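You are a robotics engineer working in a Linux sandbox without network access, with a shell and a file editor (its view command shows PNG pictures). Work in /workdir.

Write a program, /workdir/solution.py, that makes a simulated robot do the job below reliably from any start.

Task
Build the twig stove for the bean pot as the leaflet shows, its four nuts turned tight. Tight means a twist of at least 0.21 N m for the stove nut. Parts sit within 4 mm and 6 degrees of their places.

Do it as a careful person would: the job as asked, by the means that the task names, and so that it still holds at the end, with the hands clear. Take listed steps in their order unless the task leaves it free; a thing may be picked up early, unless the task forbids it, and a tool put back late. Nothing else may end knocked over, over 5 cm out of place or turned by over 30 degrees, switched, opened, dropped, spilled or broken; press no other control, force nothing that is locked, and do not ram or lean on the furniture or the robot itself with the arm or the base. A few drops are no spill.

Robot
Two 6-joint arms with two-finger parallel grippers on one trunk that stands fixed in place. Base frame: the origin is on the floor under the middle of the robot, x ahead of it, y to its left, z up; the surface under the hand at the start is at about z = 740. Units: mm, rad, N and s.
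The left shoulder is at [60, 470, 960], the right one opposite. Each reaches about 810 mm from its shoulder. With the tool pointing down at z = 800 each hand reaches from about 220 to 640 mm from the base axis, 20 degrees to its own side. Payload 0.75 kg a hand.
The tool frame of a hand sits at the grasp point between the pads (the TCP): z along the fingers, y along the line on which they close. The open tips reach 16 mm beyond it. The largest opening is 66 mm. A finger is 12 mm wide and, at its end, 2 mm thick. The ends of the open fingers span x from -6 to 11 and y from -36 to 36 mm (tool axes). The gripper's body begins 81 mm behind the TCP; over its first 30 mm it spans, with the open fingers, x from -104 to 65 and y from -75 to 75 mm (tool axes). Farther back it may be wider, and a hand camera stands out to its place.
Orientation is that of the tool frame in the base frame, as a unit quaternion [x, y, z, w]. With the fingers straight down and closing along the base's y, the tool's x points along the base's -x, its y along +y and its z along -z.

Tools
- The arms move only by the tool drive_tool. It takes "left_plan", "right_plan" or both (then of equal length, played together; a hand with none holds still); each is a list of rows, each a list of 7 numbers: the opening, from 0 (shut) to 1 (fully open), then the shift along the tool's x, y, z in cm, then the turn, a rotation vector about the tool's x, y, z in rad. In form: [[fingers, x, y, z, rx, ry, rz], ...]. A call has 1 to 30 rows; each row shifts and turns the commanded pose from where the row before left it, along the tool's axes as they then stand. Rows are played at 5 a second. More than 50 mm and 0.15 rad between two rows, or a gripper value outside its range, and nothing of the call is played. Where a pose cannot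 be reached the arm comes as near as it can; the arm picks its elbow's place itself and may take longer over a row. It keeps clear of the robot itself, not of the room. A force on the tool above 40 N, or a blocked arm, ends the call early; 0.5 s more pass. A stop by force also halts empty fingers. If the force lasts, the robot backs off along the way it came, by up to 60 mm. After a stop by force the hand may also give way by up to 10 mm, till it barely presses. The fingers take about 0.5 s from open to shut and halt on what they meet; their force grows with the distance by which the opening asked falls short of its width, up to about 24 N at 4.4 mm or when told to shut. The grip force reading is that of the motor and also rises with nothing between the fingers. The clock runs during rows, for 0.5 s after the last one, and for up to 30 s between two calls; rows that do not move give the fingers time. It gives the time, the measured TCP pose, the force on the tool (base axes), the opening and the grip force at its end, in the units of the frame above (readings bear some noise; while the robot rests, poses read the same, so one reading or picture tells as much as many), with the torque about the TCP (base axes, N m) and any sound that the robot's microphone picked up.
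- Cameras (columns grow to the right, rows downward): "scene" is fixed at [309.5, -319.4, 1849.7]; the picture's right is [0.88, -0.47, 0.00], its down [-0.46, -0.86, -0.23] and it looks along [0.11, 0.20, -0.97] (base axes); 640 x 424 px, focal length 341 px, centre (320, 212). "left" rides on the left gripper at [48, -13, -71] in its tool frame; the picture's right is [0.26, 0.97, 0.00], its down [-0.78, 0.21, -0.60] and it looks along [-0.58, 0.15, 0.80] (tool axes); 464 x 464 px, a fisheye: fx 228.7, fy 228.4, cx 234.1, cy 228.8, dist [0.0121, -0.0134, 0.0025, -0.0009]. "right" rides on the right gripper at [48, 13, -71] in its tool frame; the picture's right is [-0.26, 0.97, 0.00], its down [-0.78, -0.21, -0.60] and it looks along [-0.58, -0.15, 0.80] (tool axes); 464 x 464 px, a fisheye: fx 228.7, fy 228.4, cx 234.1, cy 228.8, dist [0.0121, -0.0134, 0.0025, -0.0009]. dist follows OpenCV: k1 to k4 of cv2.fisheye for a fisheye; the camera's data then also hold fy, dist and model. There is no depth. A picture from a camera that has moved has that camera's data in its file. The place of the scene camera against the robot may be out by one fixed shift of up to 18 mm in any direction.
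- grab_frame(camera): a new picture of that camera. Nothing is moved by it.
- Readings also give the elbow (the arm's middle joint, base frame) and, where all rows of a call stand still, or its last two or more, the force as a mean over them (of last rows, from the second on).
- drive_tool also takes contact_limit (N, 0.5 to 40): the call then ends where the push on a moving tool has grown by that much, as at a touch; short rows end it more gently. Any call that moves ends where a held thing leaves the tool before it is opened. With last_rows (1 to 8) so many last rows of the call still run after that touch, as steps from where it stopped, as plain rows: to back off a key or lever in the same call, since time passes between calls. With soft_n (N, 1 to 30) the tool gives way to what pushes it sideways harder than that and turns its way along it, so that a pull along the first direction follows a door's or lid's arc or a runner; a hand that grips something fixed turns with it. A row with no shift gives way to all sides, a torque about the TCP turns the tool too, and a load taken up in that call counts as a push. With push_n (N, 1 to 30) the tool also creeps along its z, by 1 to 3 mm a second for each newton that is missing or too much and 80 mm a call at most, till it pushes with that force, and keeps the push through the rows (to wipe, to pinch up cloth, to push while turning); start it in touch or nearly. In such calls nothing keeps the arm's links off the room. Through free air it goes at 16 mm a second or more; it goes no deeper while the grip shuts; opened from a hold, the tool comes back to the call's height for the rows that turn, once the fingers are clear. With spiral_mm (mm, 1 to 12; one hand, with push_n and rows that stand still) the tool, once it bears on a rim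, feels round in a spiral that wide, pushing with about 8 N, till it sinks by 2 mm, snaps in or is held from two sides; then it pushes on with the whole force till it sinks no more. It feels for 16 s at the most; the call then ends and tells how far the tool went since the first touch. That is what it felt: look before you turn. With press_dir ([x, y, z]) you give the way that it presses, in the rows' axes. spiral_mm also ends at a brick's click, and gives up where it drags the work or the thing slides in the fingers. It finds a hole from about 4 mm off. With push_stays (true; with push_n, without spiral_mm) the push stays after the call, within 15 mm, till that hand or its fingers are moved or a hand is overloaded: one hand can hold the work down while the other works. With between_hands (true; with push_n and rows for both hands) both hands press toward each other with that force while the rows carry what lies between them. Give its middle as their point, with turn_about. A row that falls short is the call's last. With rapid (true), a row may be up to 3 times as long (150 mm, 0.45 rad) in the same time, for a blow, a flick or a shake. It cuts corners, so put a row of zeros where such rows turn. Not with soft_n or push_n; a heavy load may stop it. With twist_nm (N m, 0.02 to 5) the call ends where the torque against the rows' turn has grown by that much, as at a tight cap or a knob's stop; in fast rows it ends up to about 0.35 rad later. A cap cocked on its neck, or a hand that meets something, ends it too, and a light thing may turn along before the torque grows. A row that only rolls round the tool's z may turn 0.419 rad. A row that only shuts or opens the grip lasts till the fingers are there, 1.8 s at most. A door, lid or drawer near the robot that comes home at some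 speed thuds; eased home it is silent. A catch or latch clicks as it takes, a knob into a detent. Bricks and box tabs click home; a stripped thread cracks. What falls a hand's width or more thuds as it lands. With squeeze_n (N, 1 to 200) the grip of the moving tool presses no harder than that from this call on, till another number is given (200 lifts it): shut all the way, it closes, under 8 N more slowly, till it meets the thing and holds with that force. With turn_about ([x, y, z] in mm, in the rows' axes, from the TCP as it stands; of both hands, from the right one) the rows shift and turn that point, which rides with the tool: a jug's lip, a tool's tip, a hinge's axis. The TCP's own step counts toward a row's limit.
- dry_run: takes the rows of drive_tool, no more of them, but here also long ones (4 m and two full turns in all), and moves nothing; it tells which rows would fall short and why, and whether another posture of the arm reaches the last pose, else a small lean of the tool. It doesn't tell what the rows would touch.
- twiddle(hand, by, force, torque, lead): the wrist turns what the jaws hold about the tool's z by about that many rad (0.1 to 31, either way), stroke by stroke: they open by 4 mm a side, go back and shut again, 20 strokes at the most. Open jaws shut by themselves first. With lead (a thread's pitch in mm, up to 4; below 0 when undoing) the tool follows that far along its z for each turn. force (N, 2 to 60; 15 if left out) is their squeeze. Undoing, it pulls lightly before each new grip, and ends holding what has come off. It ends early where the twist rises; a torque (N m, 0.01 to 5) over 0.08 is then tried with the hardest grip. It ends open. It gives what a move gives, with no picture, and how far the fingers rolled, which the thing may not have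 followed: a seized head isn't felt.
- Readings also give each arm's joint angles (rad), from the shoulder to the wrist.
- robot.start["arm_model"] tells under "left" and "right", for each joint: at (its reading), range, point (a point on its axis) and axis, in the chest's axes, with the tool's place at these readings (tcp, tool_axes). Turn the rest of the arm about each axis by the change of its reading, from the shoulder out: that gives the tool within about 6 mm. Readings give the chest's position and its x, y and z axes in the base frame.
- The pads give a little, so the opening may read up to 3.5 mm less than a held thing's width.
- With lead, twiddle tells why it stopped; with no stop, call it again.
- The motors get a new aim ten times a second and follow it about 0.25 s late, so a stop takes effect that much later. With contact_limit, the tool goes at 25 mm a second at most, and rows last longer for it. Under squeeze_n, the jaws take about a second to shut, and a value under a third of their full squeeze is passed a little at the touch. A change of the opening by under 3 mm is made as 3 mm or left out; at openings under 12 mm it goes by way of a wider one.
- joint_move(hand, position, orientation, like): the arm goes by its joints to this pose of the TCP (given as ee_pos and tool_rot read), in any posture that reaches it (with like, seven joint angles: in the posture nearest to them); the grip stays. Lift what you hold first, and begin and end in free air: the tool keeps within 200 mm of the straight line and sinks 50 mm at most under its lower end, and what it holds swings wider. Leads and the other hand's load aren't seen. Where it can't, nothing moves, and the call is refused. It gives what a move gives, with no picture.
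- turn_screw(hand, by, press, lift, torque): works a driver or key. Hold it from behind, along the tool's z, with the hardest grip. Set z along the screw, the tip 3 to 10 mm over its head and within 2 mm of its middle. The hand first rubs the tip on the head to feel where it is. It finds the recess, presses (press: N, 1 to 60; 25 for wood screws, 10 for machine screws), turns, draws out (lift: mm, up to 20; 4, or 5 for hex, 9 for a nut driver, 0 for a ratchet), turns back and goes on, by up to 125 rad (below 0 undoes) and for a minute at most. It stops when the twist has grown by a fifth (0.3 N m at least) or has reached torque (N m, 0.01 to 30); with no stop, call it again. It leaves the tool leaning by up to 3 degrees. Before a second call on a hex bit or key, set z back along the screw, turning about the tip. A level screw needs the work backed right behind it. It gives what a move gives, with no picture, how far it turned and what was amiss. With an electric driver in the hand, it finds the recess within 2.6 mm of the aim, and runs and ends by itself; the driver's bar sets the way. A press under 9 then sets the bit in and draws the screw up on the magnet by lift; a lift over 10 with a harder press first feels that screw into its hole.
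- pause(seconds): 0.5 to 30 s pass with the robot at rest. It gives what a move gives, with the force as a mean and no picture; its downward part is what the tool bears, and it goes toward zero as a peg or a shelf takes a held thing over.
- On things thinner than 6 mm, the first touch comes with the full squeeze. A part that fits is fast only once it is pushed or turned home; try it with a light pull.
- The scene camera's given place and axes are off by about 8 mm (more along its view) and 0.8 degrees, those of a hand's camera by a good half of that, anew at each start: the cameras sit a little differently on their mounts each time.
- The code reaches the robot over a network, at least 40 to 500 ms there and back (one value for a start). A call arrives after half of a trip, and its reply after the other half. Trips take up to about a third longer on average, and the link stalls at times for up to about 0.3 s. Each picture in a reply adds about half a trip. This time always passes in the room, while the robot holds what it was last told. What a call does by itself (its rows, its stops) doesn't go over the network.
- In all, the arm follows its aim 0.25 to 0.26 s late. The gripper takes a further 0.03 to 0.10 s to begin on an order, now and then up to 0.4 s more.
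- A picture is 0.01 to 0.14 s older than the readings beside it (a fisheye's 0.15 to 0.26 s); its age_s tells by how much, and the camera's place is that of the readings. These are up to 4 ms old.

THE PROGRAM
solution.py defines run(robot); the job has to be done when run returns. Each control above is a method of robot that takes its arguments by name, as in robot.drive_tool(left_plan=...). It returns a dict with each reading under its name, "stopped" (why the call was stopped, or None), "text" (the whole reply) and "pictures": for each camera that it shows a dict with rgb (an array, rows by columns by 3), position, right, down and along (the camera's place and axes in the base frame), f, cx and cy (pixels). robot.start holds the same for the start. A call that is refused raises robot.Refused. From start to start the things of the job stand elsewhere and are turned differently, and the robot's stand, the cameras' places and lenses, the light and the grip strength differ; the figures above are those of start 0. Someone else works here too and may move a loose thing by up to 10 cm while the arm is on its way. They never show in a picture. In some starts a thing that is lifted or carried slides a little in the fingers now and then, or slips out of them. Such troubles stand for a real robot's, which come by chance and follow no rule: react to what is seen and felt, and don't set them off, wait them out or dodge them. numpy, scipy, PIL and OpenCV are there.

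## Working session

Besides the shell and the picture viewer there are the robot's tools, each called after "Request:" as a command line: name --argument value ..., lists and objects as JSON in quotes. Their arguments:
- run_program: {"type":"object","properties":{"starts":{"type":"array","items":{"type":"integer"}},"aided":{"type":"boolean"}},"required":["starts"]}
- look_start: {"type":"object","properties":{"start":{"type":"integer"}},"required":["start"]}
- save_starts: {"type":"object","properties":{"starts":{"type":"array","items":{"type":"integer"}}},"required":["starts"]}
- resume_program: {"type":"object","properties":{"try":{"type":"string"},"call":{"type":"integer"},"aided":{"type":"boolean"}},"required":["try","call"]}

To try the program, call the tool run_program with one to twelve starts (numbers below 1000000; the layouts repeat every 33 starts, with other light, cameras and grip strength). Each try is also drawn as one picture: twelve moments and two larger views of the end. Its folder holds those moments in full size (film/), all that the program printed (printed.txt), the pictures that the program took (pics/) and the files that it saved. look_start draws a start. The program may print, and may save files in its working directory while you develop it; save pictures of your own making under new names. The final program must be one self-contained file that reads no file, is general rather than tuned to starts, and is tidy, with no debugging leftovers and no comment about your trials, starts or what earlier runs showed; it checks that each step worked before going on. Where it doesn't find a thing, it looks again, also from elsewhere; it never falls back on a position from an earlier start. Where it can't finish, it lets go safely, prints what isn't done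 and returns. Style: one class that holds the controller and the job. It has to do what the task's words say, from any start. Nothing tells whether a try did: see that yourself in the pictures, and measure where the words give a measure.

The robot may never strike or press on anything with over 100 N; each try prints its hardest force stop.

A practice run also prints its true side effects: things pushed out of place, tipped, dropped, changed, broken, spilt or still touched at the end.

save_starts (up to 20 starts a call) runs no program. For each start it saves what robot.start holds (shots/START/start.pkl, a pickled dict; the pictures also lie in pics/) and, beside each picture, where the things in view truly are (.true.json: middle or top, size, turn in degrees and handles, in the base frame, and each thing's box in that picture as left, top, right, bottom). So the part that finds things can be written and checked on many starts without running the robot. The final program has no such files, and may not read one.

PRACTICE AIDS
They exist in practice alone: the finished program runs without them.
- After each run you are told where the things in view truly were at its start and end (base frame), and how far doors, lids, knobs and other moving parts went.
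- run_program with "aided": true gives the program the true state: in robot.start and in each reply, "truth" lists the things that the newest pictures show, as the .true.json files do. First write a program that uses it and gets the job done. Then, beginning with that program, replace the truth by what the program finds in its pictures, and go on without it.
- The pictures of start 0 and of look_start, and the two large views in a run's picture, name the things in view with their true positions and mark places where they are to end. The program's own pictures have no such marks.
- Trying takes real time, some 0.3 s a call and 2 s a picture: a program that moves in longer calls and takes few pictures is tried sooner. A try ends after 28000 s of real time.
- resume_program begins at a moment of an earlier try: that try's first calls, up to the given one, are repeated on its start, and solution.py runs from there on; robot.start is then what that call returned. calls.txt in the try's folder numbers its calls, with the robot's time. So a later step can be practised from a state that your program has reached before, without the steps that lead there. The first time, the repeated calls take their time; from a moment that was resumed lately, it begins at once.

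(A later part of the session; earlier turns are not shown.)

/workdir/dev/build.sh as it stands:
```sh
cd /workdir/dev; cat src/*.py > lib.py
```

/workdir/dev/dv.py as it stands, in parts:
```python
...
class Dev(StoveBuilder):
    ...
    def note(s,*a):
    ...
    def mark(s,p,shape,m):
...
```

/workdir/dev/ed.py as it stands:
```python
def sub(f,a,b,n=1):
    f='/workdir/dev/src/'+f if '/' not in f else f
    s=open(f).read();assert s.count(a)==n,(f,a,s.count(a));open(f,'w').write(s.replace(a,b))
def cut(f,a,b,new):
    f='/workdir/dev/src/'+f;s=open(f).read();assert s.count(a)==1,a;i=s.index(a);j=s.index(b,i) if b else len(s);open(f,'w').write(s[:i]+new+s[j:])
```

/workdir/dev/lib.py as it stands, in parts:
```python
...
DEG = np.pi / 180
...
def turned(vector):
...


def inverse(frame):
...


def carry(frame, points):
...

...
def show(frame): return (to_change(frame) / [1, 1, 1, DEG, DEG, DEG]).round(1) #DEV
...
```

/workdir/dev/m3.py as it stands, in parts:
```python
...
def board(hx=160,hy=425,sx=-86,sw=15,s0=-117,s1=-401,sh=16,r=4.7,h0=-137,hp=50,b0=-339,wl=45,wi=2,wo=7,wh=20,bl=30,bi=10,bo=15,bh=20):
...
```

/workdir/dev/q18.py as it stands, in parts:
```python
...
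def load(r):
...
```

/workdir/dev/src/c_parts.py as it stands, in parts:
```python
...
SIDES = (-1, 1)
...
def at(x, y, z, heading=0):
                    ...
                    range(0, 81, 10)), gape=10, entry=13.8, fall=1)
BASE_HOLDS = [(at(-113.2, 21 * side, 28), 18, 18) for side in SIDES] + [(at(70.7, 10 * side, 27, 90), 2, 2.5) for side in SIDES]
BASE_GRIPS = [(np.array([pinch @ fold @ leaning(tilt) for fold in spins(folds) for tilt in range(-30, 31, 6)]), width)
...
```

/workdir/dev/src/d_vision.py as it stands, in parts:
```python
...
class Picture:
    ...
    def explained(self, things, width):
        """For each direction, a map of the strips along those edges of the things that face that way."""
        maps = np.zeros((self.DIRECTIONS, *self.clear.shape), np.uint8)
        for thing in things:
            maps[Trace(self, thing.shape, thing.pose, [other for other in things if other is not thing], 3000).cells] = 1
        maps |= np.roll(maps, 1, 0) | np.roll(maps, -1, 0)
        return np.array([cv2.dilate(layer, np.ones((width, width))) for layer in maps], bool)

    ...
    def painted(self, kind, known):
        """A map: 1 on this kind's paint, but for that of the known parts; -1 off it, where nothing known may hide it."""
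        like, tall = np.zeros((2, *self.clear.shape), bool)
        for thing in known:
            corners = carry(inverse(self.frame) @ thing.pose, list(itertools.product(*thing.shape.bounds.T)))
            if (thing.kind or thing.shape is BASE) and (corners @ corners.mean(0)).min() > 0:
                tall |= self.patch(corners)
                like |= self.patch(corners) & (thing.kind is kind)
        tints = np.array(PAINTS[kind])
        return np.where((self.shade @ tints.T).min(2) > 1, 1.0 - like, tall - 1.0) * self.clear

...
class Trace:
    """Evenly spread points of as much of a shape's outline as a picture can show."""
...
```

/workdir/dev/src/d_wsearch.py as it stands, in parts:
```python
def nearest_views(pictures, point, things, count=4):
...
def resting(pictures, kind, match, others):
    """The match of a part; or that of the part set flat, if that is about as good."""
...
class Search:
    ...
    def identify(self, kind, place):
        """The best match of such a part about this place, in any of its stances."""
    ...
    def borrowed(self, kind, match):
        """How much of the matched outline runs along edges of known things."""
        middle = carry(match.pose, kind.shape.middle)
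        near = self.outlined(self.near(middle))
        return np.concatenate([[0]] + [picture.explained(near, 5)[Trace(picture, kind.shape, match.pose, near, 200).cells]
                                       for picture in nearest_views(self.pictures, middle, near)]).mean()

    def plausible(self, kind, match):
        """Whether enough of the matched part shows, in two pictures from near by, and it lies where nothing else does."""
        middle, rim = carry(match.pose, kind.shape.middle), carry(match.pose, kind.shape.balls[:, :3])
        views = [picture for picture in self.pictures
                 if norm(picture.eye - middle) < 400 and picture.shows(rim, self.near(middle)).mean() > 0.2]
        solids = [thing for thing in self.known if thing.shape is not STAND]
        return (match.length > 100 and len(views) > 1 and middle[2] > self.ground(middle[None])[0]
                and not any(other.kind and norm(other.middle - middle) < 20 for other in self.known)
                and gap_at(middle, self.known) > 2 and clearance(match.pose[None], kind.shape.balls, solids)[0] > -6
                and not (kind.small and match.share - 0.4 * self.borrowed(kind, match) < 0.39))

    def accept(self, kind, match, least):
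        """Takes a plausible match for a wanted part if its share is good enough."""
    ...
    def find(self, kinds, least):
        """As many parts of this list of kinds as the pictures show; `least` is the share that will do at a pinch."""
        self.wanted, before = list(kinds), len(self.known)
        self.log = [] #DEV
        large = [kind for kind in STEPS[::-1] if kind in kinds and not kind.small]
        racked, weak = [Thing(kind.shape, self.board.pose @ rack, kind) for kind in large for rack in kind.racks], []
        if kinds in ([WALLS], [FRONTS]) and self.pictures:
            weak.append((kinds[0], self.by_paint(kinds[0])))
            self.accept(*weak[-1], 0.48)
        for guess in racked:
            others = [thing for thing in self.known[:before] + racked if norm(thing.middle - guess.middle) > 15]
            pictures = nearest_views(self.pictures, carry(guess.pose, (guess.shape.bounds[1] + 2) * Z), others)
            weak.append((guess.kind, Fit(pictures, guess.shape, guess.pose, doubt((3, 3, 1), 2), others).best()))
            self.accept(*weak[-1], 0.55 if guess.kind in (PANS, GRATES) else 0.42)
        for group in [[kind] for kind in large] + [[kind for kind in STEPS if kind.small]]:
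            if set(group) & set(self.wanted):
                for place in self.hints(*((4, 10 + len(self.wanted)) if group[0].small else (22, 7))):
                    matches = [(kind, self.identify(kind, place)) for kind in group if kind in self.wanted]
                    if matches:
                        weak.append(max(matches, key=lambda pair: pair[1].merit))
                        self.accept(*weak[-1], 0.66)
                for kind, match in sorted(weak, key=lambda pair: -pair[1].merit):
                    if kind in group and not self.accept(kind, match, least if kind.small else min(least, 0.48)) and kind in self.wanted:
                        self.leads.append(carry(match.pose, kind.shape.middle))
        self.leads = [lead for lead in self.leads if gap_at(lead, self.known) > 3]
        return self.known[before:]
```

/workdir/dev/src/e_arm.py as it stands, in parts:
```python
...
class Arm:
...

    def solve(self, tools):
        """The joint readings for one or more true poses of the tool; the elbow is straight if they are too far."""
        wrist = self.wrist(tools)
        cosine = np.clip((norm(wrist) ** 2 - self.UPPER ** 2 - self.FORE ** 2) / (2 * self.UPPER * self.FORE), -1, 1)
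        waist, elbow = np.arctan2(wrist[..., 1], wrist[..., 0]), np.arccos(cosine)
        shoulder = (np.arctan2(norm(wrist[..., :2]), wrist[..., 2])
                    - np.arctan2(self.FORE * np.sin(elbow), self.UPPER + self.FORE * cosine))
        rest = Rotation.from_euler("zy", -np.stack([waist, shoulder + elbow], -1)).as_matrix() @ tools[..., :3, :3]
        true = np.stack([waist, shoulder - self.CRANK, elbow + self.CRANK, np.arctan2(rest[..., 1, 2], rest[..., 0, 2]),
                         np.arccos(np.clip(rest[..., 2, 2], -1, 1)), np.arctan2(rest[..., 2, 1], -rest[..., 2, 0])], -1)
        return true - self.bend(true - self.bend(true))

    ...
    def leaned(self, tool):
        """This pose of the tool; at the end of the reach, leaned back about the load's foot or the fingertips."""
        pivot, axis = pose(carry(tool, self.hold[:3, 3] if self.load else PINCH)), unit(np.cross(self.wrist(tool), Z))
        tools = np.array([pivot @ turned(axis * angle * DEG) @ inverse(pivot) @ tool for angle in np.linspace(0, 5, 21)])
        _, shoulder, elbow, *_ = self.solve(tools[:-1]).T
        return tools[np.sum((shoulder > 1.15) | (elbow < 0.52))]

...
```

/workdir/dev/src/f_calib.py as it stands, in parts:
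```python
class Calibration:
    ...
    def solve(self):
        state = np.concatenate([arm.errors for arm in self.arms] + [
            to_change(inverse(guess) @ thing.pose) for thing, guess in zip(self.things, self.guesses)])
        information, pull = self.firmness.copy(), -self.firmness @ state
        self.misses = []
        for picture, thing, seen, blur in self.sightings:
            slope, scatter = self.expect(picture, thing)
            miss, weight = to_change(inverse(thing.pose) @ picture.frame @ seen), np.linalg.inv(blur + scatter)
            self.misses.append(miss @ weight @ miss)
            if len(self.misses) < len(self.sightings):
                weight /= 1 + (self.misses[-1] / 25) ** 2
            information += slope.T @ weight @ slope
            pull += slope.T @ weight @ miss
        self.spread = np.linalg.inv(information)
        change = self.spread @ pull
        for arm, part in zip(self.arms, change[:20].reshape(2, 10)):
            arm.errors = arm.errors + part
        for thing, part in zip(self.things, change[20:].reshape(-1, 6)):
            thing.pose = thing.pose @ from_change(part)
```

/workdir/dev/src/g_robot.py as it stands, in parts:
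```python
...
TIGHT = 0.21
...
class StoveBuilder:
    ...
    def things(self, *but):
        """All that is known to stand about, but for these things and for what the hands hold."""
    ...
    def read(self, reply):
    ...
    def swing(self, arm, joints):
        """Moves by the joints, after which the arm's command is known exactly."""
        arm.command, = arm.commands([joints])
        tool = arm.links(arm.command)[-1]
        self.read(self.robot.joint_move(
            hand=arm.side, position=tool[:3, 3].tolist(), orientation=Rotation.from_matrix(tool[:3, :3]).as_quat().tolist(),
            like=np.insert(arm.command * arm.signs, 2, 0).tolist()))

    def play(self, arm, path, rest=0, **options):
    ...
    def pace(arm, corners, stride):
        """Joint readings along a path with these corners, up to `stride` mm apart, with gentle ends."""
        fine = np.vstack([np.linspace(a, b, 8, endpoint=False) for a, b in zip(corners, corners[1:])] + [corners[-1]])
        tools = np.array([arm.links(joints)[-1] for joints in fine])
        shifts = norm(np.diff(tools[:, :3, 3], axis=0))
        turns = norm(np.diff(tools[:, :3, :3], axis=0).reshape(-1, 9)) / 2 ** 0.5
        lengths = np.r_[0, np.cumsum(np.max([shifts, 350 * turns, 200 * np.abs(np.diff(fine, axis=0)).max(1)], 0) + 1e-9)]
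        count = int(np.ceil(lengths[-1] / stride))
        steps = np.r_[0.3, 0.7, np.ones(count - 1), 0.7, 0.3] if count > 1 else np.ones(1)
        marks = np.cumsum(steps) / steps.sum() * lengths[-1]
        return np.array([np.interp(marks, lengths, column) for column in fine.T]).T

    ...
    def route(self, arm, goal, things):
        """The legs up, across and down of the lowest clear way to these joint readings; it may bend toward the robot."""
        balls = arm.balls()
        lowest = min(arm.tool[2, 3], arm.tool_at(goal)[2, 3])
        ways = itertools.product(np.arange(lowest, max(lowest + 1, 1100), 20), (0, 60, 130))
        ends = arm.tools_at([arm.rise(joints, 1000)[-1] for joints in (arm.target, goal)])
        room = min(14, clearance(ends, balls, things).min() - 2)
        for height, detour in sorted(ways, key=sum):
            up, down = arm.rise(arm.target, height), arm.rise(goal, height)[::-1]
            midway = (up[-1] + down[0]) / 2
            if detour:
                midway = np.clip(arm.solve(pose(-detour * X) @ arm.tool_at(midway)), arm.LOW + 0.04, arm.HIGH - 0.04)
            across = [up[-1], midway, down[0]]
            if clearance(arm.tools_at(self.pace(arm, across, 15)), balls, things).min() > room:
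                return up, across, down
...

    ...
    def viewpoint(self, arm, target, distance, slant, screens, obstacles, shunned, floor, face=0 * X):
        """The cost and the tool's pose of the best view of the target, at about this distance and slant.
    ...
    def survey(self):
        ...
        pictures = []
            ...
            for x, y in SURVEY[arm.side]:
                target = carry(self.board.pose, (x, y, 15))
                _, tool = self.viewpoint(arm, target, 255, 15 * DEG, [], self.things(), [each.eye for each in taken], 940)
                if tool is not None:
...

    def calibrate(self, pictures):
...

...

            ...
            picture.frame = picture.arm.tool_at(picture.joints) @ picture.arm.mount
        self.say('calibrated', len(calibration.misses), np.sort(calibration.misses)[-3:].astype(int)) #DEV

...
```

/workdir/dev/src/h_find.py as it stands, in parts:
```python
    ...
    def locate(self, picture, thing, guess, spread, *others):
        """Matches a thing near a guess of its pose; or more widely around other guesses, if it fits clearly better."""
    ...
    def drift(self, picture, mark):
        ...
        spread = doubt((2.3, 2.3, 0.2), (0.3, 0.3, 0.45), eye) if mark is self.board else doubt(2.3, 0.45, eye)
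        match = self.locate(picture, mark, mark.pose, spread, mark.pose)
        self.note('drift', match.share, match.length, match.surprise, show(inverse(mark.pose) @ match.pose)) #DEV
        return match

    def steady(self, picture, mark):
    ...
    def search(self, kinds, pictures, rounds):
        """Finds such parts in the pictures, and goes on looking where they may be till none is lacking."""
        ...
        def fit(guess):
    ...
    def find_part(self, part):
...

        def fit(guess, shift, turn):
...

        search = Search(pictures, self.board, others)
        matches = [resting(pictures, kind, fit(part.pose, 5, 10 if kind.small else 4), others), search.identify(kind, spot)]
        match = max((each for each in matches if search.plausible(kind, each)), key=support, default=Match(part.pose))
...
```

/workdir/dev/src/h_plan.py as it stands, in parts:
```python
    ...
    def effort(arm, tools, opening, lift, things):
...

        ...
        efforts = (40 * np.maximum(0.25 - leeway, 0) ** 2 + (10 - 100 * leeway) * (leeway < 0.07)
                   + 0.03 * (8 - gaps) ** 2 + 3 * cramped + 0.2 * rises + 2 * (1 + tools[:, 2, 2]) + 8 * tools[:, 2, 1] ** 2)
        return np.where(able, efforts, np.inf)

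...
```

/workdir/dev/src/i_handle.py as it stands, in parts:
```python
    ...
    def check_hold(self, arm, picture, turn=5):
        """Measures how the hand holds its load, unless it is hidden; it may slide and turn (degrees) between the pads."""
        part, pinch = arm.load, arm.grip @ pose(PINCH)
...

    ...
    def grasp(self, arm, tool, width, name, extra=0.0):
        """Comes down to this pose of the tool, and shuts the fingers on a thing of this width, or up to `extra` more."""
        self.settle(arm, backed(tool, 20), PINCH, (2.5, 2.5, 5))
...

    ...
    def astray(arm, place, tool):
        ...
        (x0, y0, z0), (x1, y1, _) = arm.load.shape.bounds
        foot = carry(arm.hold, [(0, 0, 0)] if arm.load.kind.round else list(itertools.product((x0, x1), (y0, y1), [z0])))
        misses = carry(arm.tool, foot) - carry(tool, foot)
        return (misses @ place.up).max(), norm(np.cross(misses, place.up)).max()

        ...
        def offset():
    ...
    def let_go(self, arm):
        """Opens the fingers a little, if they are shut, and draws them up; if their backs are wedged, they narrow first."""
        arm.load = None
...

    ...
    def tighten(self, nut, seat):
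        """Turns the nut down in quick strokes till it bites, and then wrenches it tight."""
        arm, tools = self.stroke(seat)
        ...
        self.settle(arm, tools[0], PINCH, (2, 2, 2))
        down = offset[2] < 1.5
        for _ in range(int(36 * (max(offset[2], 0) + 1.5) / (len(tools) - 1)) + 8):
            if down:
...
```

```bash
cd /workdir/dev; cat > /tmp/e.py <<'EOF'
from ed import sub, cut
sub('c_parts.py', "BASE_HOLDS = [(at(-113.2, 21 * side, 28), 18, 18) for side in SIDES] + [(at(70.7, 10 * side, 27, 90), 2, 2.5) for side in SIDES]",
 "BASE_HOLDS = ([(at(-113.2, 21 * side, 28), 18, 18) for side in SIDES]\n              + [(at(70.7, 10 * side, 27, 90), 2, 2.5) for side in SIDES])")
sub('d_vision.py', "            maps[Trace(self, thing.shape, thing.pose, [other for other in things if other is not thing], 3000).cells] = 1",
 "            others = [other for other in things if other is not thing]\n            maps[Trace(self, thing.shape, thing.pose, others, 3000).cells] = 1")
sub('d_vision.py', '"""A map: 1 on this kind\'s paint, but for that of the known parts; -1 off it, where nothing known may hide it."""',
 '"""A map: 1 on this kind\'s paint, but for that of known parts; -1 off it, where nothing known may hide it."""')
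sub('d_wsearch.py', """        return np.concatenate([[0]] + [picture.explained(near, 5)[Trace(picture, kind.shape, match.pose, near, 200).cells]
                                       for picture in nearest_views(self.pictures, middle, near)]).mean()""",
"""        along = [picture.explained(near, 5)[Trace(picture, kind.shape, match.pose, near, 200).cells]
                 for picture in nearest_views(self.pictures, middle, near)]
        return np.concatenate([[0], *along]).mean()""")
sub('d_wsearch.py', '"""Whether enough of the matched part shows, in two pictures from near by, and it lies where nothing else does."""',
 '"""Whether enough of the matched part shows in two close pictures, and it lies where nothing else does."""')
sub('d_wsearch.py', "                    if kind in group and not self.accept(kind, match, least if kind.small else min(least, 0.48)) and kind in self.wanted:",
 "                    needed = least if kind.small else min(least, 0.48)\n                    if kind in group and not self.accept(kind, match, needed) and kind in self.wanted:")
sub('e_arm.py', "        tools = np.array([pivot @ turned(axis * angle * DEG) @ inverse(pivot) @ tool for angle in np.linspace(0, 5, 21)])",
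 "        tools = pivot @ [turned(axis * angle * DEG) for angle in np.linspace(0, 5, 21)] @ inverse(pivot) @ tool")
sub('g_robot.py', """            hand=arm.side, position=tool[:3, 3].tolist(), orientation=Rotation.from_matrix(tool[:3, :3]).as_quat().tolist(),
""", """            hand=arm.side, position=tool[:3, 3].tolist(),
            orientation=Rotation.from_matrix(tool[:3, :3]).as_quat().tolist(),
""")
sub('g_robot.py', "        lengths = np.r_[0, np.cumsum(np.max([shifts, 350 * turns, 200 * np.abs(np.diff(fine, axis=0)).max(1)], 0) + 1e-9)]",
 "        swings = np.abs(np.diff(fine, axis=0)).max(1)\n        lengths = np.r_[0, np.cumsum(np.max([shifts, 350 * turns, 200 * swings], 0) + 1e-9)]")
sub('g_robot.py', '"""The legs up, across and down of the lowest clear way to these joint readings; it may bend toward the robot."""',
 '"""The legs up, across and down of the lowest clear way to these joint readings; it may bend inward."""')
sub('g_robot.py', """                target = carry(self.board.pose, (x, y, 15))
                _, tool = self.viewpoint(arm, target, 255, 15 * DEG, [], self.things(), [each.eye for each in taken], 940)""",
"""                target, eyes = carry(self.board.pose, (x, y, 15)), [each.eye for each in taken]
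                _, tool = self.viewpoint(arm, target, 255, 15 * DEG, [], self.things(), eyes, 940)""")
sub('h_find.py', "        matches = [resting(pictures, kind, fit(part.pose, 5, 10 if kind.small else 4), others), search.identify(kind, spot)]",
 "        unmoved = resting(pictures, kind, fit(part.pose, 5, 10 if kind.small else 4), others)\n        matches = [unmoved, search.identify(kind, spot)]")
sub('h_plan.py', "                   + 0.03 * (8 - gaps) ** 2 + 3 * cramped + 0.2 * rises + 2 * (1 + tools[:, 2, 2]) + 8 * tools[:, 2, 1] ** 2)",
 "                   + 0.03 * (8 - gaps) ** 2 + 3 * cramped + 0.2 * rises\n                   + 2 * (1 + tools[:, 2, 2]) + 8 * tools[:, 2, 1] ** 2)")
sub('i_handle.py', '"""Measures how the hand holds its load, unless it is hidden; it may slide and turn (degrees) between the pads."""',
 '"""Measures how the hand holds its load, if that shows; it may slide and turn (degrees) between the pads."""')
sub('i_handle.py', '"""Comes down to this pose of the tool, and shuts the fingers on a thing of this width, or up to `extra` more."""',
 '"""Comes down to this pose of the tool, and grips a thing of this width, or up to `extra` more."""')
sub('i_handle.py', """        foot = carry(arm.hold, [(0, 0, 0)] if arm.load.kind.round else list(itertools.product((x0, x1), (y0, y1), [z0])))
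""", """        corners = [(0, 0, 0)] if arm.load.kind.round else list(itertools.product((x0, x1), (y0, y1), [z0]))
        foot = carry(arm.hold, corners)
""")
sub('i_handle.py', '"""Opens the fingers a little, if they are shut, and draws them up; if their backs are wedged, they narrow first."""',
 '"""Opens the fingers a little, if they are shut, and draws them up; wedged fingers narrow first."""')
# calibration
sub('f_calib.py', "        self.misses = []\n", "")
s = open('src/f_calib.py').read()
print(s[s.index('    def solve'):])
sub('h_find.py', """        match = self.locate(picture, mark, mark.pose, spread, mark.pose)
        self.note('drift', match.share, match.length, match.surprise, show(inverse(mark.pose) @ match.pose)) #DEV
        return match
""", """        match = self.locate(picture, mark, mark.pose, spread, mark.pose) #DEV
        self.note('drift', match.share, match.length, match.surprise, show(inverse(mark.pose) @ match.pose)) #DEV
        return match #DEV
        return self.locate(picture, mark, mark.pose, spread, mark.pose)
""")
EOF
python - < /tmp/e.py; grep -n -B1 -A12 "def wrench" src/i_handle.py | head -40; grep -n "TIGHT" src/*.py
```

```text
    def solve(self):
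        state = np.concatenate([arm.errors for arm in self.arms] + [
            to_change(inverse(guess) @ thing.pose) for thing, guess in zip(self.things, self.guesses)])
        information, pull = self.firmness.copy(), -self.firmness @ state
        for picture, thing, seen, blur in self.sightings:
            slope, scatter = self.expect(picture, thing)
            miss, weight = to_change(inverse(thing.pose) @ picture.frame @ seen), np.linalg.inv(blur + scatter)
            self.misses.append(miss @ weight @ miss)
            if len(self.misses) < len(self.sightings):
                weight /= 1 + (self.misses[-1] / 25) ** 2
            information += slope.T @ weight @ slope
            pull += slope.T @ weight @ miss
        self.spread = np.linalg.inv(information)
        change = self.spread @ pull
        for arm, part in zip(self.arms, change[:20].reshape(2, 10)):
            arm.errors = arm.errors + part
        for thing, part in zip(self.things, change[20:].reshape(-1, 6)):
            thing.pose = thing.pose @ from_change(part)



298-
299:    def wrench(self, arm, tools):
300-        """Turns on in small steps, till the fingers have slipped over a corner of the nut if that is fast.
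301-
302-        Gives the greatest twist beyond that of the wrist's own friction.
303-        """
304-        steps, twists = between(tools[0], tools[3], np.linspace(0, 1.5, 10)), []
305-        self.roll(arm, steps[:2], 42, 30, rest=3)
306-        idle = max(arm.twist, 0)
307-        for step in steps[2:, None]:
308-            self.roll(arm, step, 0, 30, rest=2)
309-            twists.append(arm.twist - idle)
310-        self.say('wrench', arm.side, idle, np.array(twists), arm.width, self.robot.last[arm.side + '_finger_force']) #DEV
311-        return max(twists)
src/g_robot.py:9:TIGHT = 0.21
src/i_handle.py:324:                if twist > TIGHT + 0.04 - 0.02 * min(self.setbacks, 6):
src/i_handle.py:328:                    if twist < TIGHT:
src/i_handle.py:331:                down = twist > 0.6 * TIGHT
src/i_handle.py:333:                down = self.roll(arm, tools, 0, 105, rapid=True, twist_nm=TIGHT + 0.04)
```

```bash
cd /workdir/dev; cat > /tmp/e.py <<'EOF'
from ed import sub, cut
sub('f_calib.py', "        for picture, thing, seen, blur in self.sightings:\n", "        for count, (picture, thing, seen, blur) in enumerate(self.sightings, 1):\n")
sub('f_calib.py', """            self.misses.append(miss @ weight @ miss)
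            if len(self.misses) < len(self.sightings):
                weight /= 1 + (self.misses[-1] / 25) ** 2
""", """            if count < len(self.sightings):
                weight /= 1 + (miss @ weight @ miss / 25) ** 2
""")
sub('f_calib.py', "    def solve(self):\n", '    def solve(self):\n        """Improves all unknowns by one step; of the earlier sightings, those that fit badly count less."""\n')
sub('g_robot.py', "        self.say('calibrated', len(calibration.misses), np.sort(calibration.misses)[-3:].astype(int)) #DEV", "        self.say('calibrated', len(calibration.sightings)) #DEV")
sub('g_robot.py', "TIGHT = 0.21\n", "TIGHT, AMPLY_TIGHT = 0.21, 0.31\n")
sub('i_handle.py', '''"""Turns the nut down in quick strokes till it bites, and then wrenches it tight."""''',
 '''"""Turns the nut down in quick strokes till it bites, and wrenches it tight; twice, unless the twist is ample."""'''.replace("Turns the nut down in quick strokes till it bites, and wrenches it tight; twice, unless the twist is ample.", "Turns the nut down in quick strokes till it bites, and wrenches it tight; again, if the margin is thin."))
sub('i_handle.py', "        down = offset[2] < 1.5\n", "        down, most, needed = offset[2] < 1.5, 0.0, TIGHT + 0.04 - 0.02 * min(self.setbacks, 6)\n")
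sub('i_handle.py', "                if twist > TIGHT + 0.04 - 0.02 * min(self.setbacks, 6):\n", "                if twist > AMPLY_TIGHT or min(most, twist + 0.04) > needed:\n")
sub('i_handle.py', """                    if twist < TIGHT:
""", """                    if max(most, twist) < TIGHT:
""")
sub('i_handle.py', "                down = twist > 0.6 * TIGHT\n", "                down, most = twist > 0.6 * TIGHT, max(most, twist)\n")
EOF
python - < /tmp/e.py; sh build.sh; sh mk.sh; awk 'length>120' /workdir/solution.py; grep -n -A33 "def tighten" /workdir/solution.py; python -m pyflakes /workdir/solution.py 2>&1 | head
python - <<'EOF'
import ast,re
s=open('/workdir/solution.py').read()
t=ast.parse(s)
names=set()
for n in ast.walk(t):
    if isinstance(n,(ast.FunctionDef,ast.ClassDef)): names.add(n.name)
    if isinstance(n,ast.Assign):
        for tg in n.targets:
            for m in ast.walk(tg):
                if isinstance(m,ast.Name) and m.id.isupper(): names.add(m.id)
                if isinstance(m,ast.Attribute): names.add(m.attr)
print([n for n in sorted(names) if len(re.findall(r'\b'+n+r'\b',s))<2])
EOF
```

```text
  2400  16091 130470 /workdir/solution.py
0
2177:    def tighten(self, nut, seat):
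2178-        """Turns the nut down in quick strokes till it bites, and wrenches it tight; again, if the margin is thin."""
2179-        arm, tools = self.stroke(seat)
2180-        self.travel(arm, seat.over(tools[0], 25), 42)
2181-        frame, offset = self.inspect(arm, nut, seat)
2182-        tools = frame @ pose(offset * [1, 1, 0]) @ inverse(seat.pose) @ tools
2183-        self.settle(arm, tools[0], PINCH, (2, 2, 2))
2184-        down, most, needed = offset[2] < 1.5, 0.0, TIGHT + 0.04 - 0.02 * min(self.setbacks, 6)
2185-        for _ in range(int(36 * (max(offset[2], 0) + 1.5) / (len(tools) - 1)) + 8):
2186-            if down:
2187-                twist, done = self.wrench(arm, tools), 3
2188-                if twist > AMPLY_TIGHT or min(most, twist + 0.04) > needed:
2189-                    self.let_go(arm)
2190-                    if self.inspect(arm, nut, seat)[1][2] > 3 + self.setbacks / 4:
2191-                        raise Setback("the nut binds before it is down")
2192-                    if max(most, twist) < TIGHT:
2193-                        print(f"Not sure to be tight: the fingers slip on a nut at {twist:.2f} N m.")
2194-                    return
2195-                down, most = twist > 0.6 * TIGHT, max(most, twist)
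2196-            else:
2197-                down = self.roll(arm, tools, 0, 105, rapid=True, twist_nm=TIGHT + 0.04)
2198-                done = norm(arm.solve(tools) - arm.joints).argmin()
2199-                if down:
2200-                    self.swing(arm, arm.target)
2201-            self.roll(arm, tools[done::-1], 42, 125, rapid=True)
2202-            miss = carry(tools[0], PINCH) - carry(arm.tool, PINCH)
2203-            arm.trim = np.clip(arm.trim + 0.3 * miss, -9, 9)
2204-        raise Setback("the nut does not get tight")
2205-
2206-    # ---- getting the base within reach
2207-
2208-    def dragged(self, pinch, step, count):
2209-        """The base's poses while this point of it is dragged by so many steps; it swerves like a trailer."""
2210-        frames = [self.base.pose]
python3.13: No module named pyflakes
['__len__']
```

```bash
cd /workdir/dev; cat q18.py | head -40; (timeout 560 python q18.py 2>&1 | tail -40)
```

```text
from an import *
from multiprocessing import Pool
def load(r):
    b,_=survey(r,0);b.parts=pickle.load(open('/tmp/parts%d.pkl'%r[1],'rb'))
    for p in b.parts: p.kind=next(k for k in STEPS if k.name==p.kind.name);p.shape=p.kind.shape;p.fitted=False
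    b.in_work=None
    return b
def one(r):
    b=load(r);t0=time.time();o=['%d'%r[1]]
    def move(part,places):
        c,a,t,w,_=b.first_move(part,places);L='Y' if part.kind is BARS else part.kind.name.split()[1][0].upper()
        if np.isinf(c): o.append('%s!!(%.0f)'%(L,b.taking(part)[0].min()));raise Setback()
        hold=inverse(t)@part.pose
        a.load,a.hold,a.width=part,hold,w
        try: p,_=b.best_place(a,places)
        except Setback: o.append(L+'?!');raise
        finally: a.load=None
        part.pose=p.pose;o.append('%s%s%.0f%s%s'%(L,a.side[0],c,'~'*(len(places)>1),'^'*bool(p.fall>part.kind.fall*(p.entry>0))))
        if part.kind is TOPS: o[-1]+='[%.0f %.2f %.2f]'%(np.arccos(-t[2,2])/DEG,a.overload(a.solve(t),7,(t@hold)[:3,3]),min(a.overload(a.solve(p.pose@f@inverse(hold)),7,p.pose[:3,3]) for f in TOPS.folds))
    b.move=move;b.tighten=lambda n,s:o.append('t%d'%len(b.stroke(s)[1]));b.checkpoint=lambda *a:None
    def drag(arm,tool,way,width):
        b.shift_stove(b.dragged(carry(inverse(b.base.pose)@tool,PINCH),way/10,10)[-1]@inverse(b.base.pose));o.append('DRAG%s%s>%s%s'%(arm.side[0],way[:2].round(),show(b.base.pose)[[0,1,5]].round(),b.remoteness(b.base.pose).round()))
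    b.drag=drag
    for b.step in STEPS:
        if b.step in (PANS,BRICKS):
            try: b.arrange()
            except Setback: o.append('ARR!')
        while b.loose(b.step):
            try: b.fit_next()
            except Setback:
                p,s=b.next_pair(b.loose(b.step),b.vacant(b.step));p.pose=s.pose;p.fitted=True;o.append('XX')
    return ' '.join(x for x in o if x[2:].strip('~') not in list('01234567') or x[0]=='t' and int(x[1:])<8)+' %ds'%(time.time()-t0)
if __name__=='__main__':
    for o in Pool(2).imap(one,[x for x in surveys() if (len(sys.argv)<2 or x[1] in map(int,sys.argv[1:])) and x[1]!=63]): print(o,flush=True)
33 DRAGl[-47.  17.]>[443. -50.  -2.][0. 0.] Tl1[24 -0.24 0.23] t29 t29 27s
34 DRAGl[-59.  10.]>[439.  11.   1.][0. 0.] Tl0[8 -0.26 0.13] t29 t29 34s
35 DRAGl[-89.  16.]>[457.   6.   0.][12.  0.] Tl1[16 -0.13 0.14] t29 t29 37s
36 Tl1[32 -0.15 0.22] t29 t29 23s
37 DRAGr[-66.  24.]>[380. -92.  -3.][0. 0.] Tl1[24 -0.31 0.23] t29 t29 t29 28s
38 DRAGr[-49.   9.]>[443. -46.  -1.][0. 0.] Tl1[24 -0.22 0.22] t29 t29 t8 19s
39 DRAGr[-59.  10.]>[382. -90.   1.][0. 0.] Tl1[24 -0.28 0.24] t29 t29 t29 20s
40 DRAGl[-89.  16.]>[450.  11.   1.][5. 0.] Tl1[16 -0.16 0.12] t29 t29 29s
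41 Tl1[15 -0.46 0.17] t29 t29 16s
42 DRAGr[-48. 132.]>[474. -25. -28.][29.  0.] Tl1[24 -0.07 0.23] t29 t29 t29 t6 32s
43 DRAGr[-69.  12.]>[ 310.  -84. -179.][0. 0.] Tl1[15 -0.10 0.14] t29 t29 t29 t29 26s
44 Tl1[16 -0.28 0.12] t29 t29 26s
45 Tl1[24 -0.43 0.24] t29 t29 Yr10~ 24s
46 DRAGr[-49.   9.]>[436. -46.   0.][0. 0.] Tl1[24 -0.27 0.21] t29 t29 28s
47 Tl1[16 -0.18 0.15] t29 t29 22s
48 Tl1[16 -0.26 0.16] t29 14s
49 DRAGr[-49.   9.]>[438. -54.  -0.][0. 0.] Tl1[24 -0.25 0.24] t29 t29 Rr8~ 27s
50 DRAGl[-89.  16.]>[451.  -5.   1.][6. 0.] Tl1[16 -0.14 0.17] t29 t29 28s
51 Tl1[24 -0.13 0.18] t29 t29 t29 33s
52 DRAGr[-20.   3.]>[424. -60.   0.][0. 0.] Tl1[24 -0.11 0.23] t29 t29 t29 20s
53 DRAGl[-89.  16.]>[453.   1.   0.][8. 0.] Tl1[16 -0.13 0.15] t29 t29 29s
54 DRAGl[-19.   7.]>[458. -46.  -2.][13.  3.] Tl1[24 -0.28 0.25] t29 t29 22s
55 DRAGr[-51. 141.]>[403. -82. -28.][0. 1.] Tl2[24 -0.17 0.26] t29 t29 t29 28s
56 DRAGr[-89.  16.]>[450. -40.   1.][5. 0.] Tl1[24 -0.12 0.23] t29 t29 25s
57 DRAGr[-49.   9.]>[395. -84.   1.][0. 0.] Tl1[24 -0.12 0.24] t29 t29 t29 29s
58 DRAGr[-39.   7.]>[443. -50.   0.][0. 0.] Tl1[24 -0.29 0.23] t29 t29 Rr8~ 27s
59 DRAGl[-49.   9.]>[443.  -1.   0.][0. 0.] Tl1[16 -0.12 0.14] t29 t29 34s
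60 Tl1[24 -0.17 0.25] t29 t8 t29 Yr11~ 31s
61 DRAGl[-89.  16.]>[489.  37.  -0.][44.  0.] Br9~ Tl1[32 -0.07 0.10] t29 t29 t8 32s
62 DRAGl[-89.  16.]>[457.   5.   1.][12.  0.] Tl1[16 -0.13 0.15] t29 t29 24s
64 DRAGr[-85.  31.]>[439. -28.  -5.][0. 0.] Tl1[25 -0.10 0.17] t29 t29 23s
65 Tl1[16 -0.23 0.16] t29 t29 19s
```

```bash
cd /workdir/dev; cp -r src old/src_068; cp /workdir/solution.py old/solution_068.py; grep -n "open(\|import \|pickle\|DEV" /workdir/solution.py
```

```text
6:import itertools
7:from functools import cached_property
9:import cv2
10:import numpy as np
11:from scipy.linalg import block_diag
12:from scipy.optimize import linear_sum_assignment
13:from scipy.spatial.transform import Rotation
```

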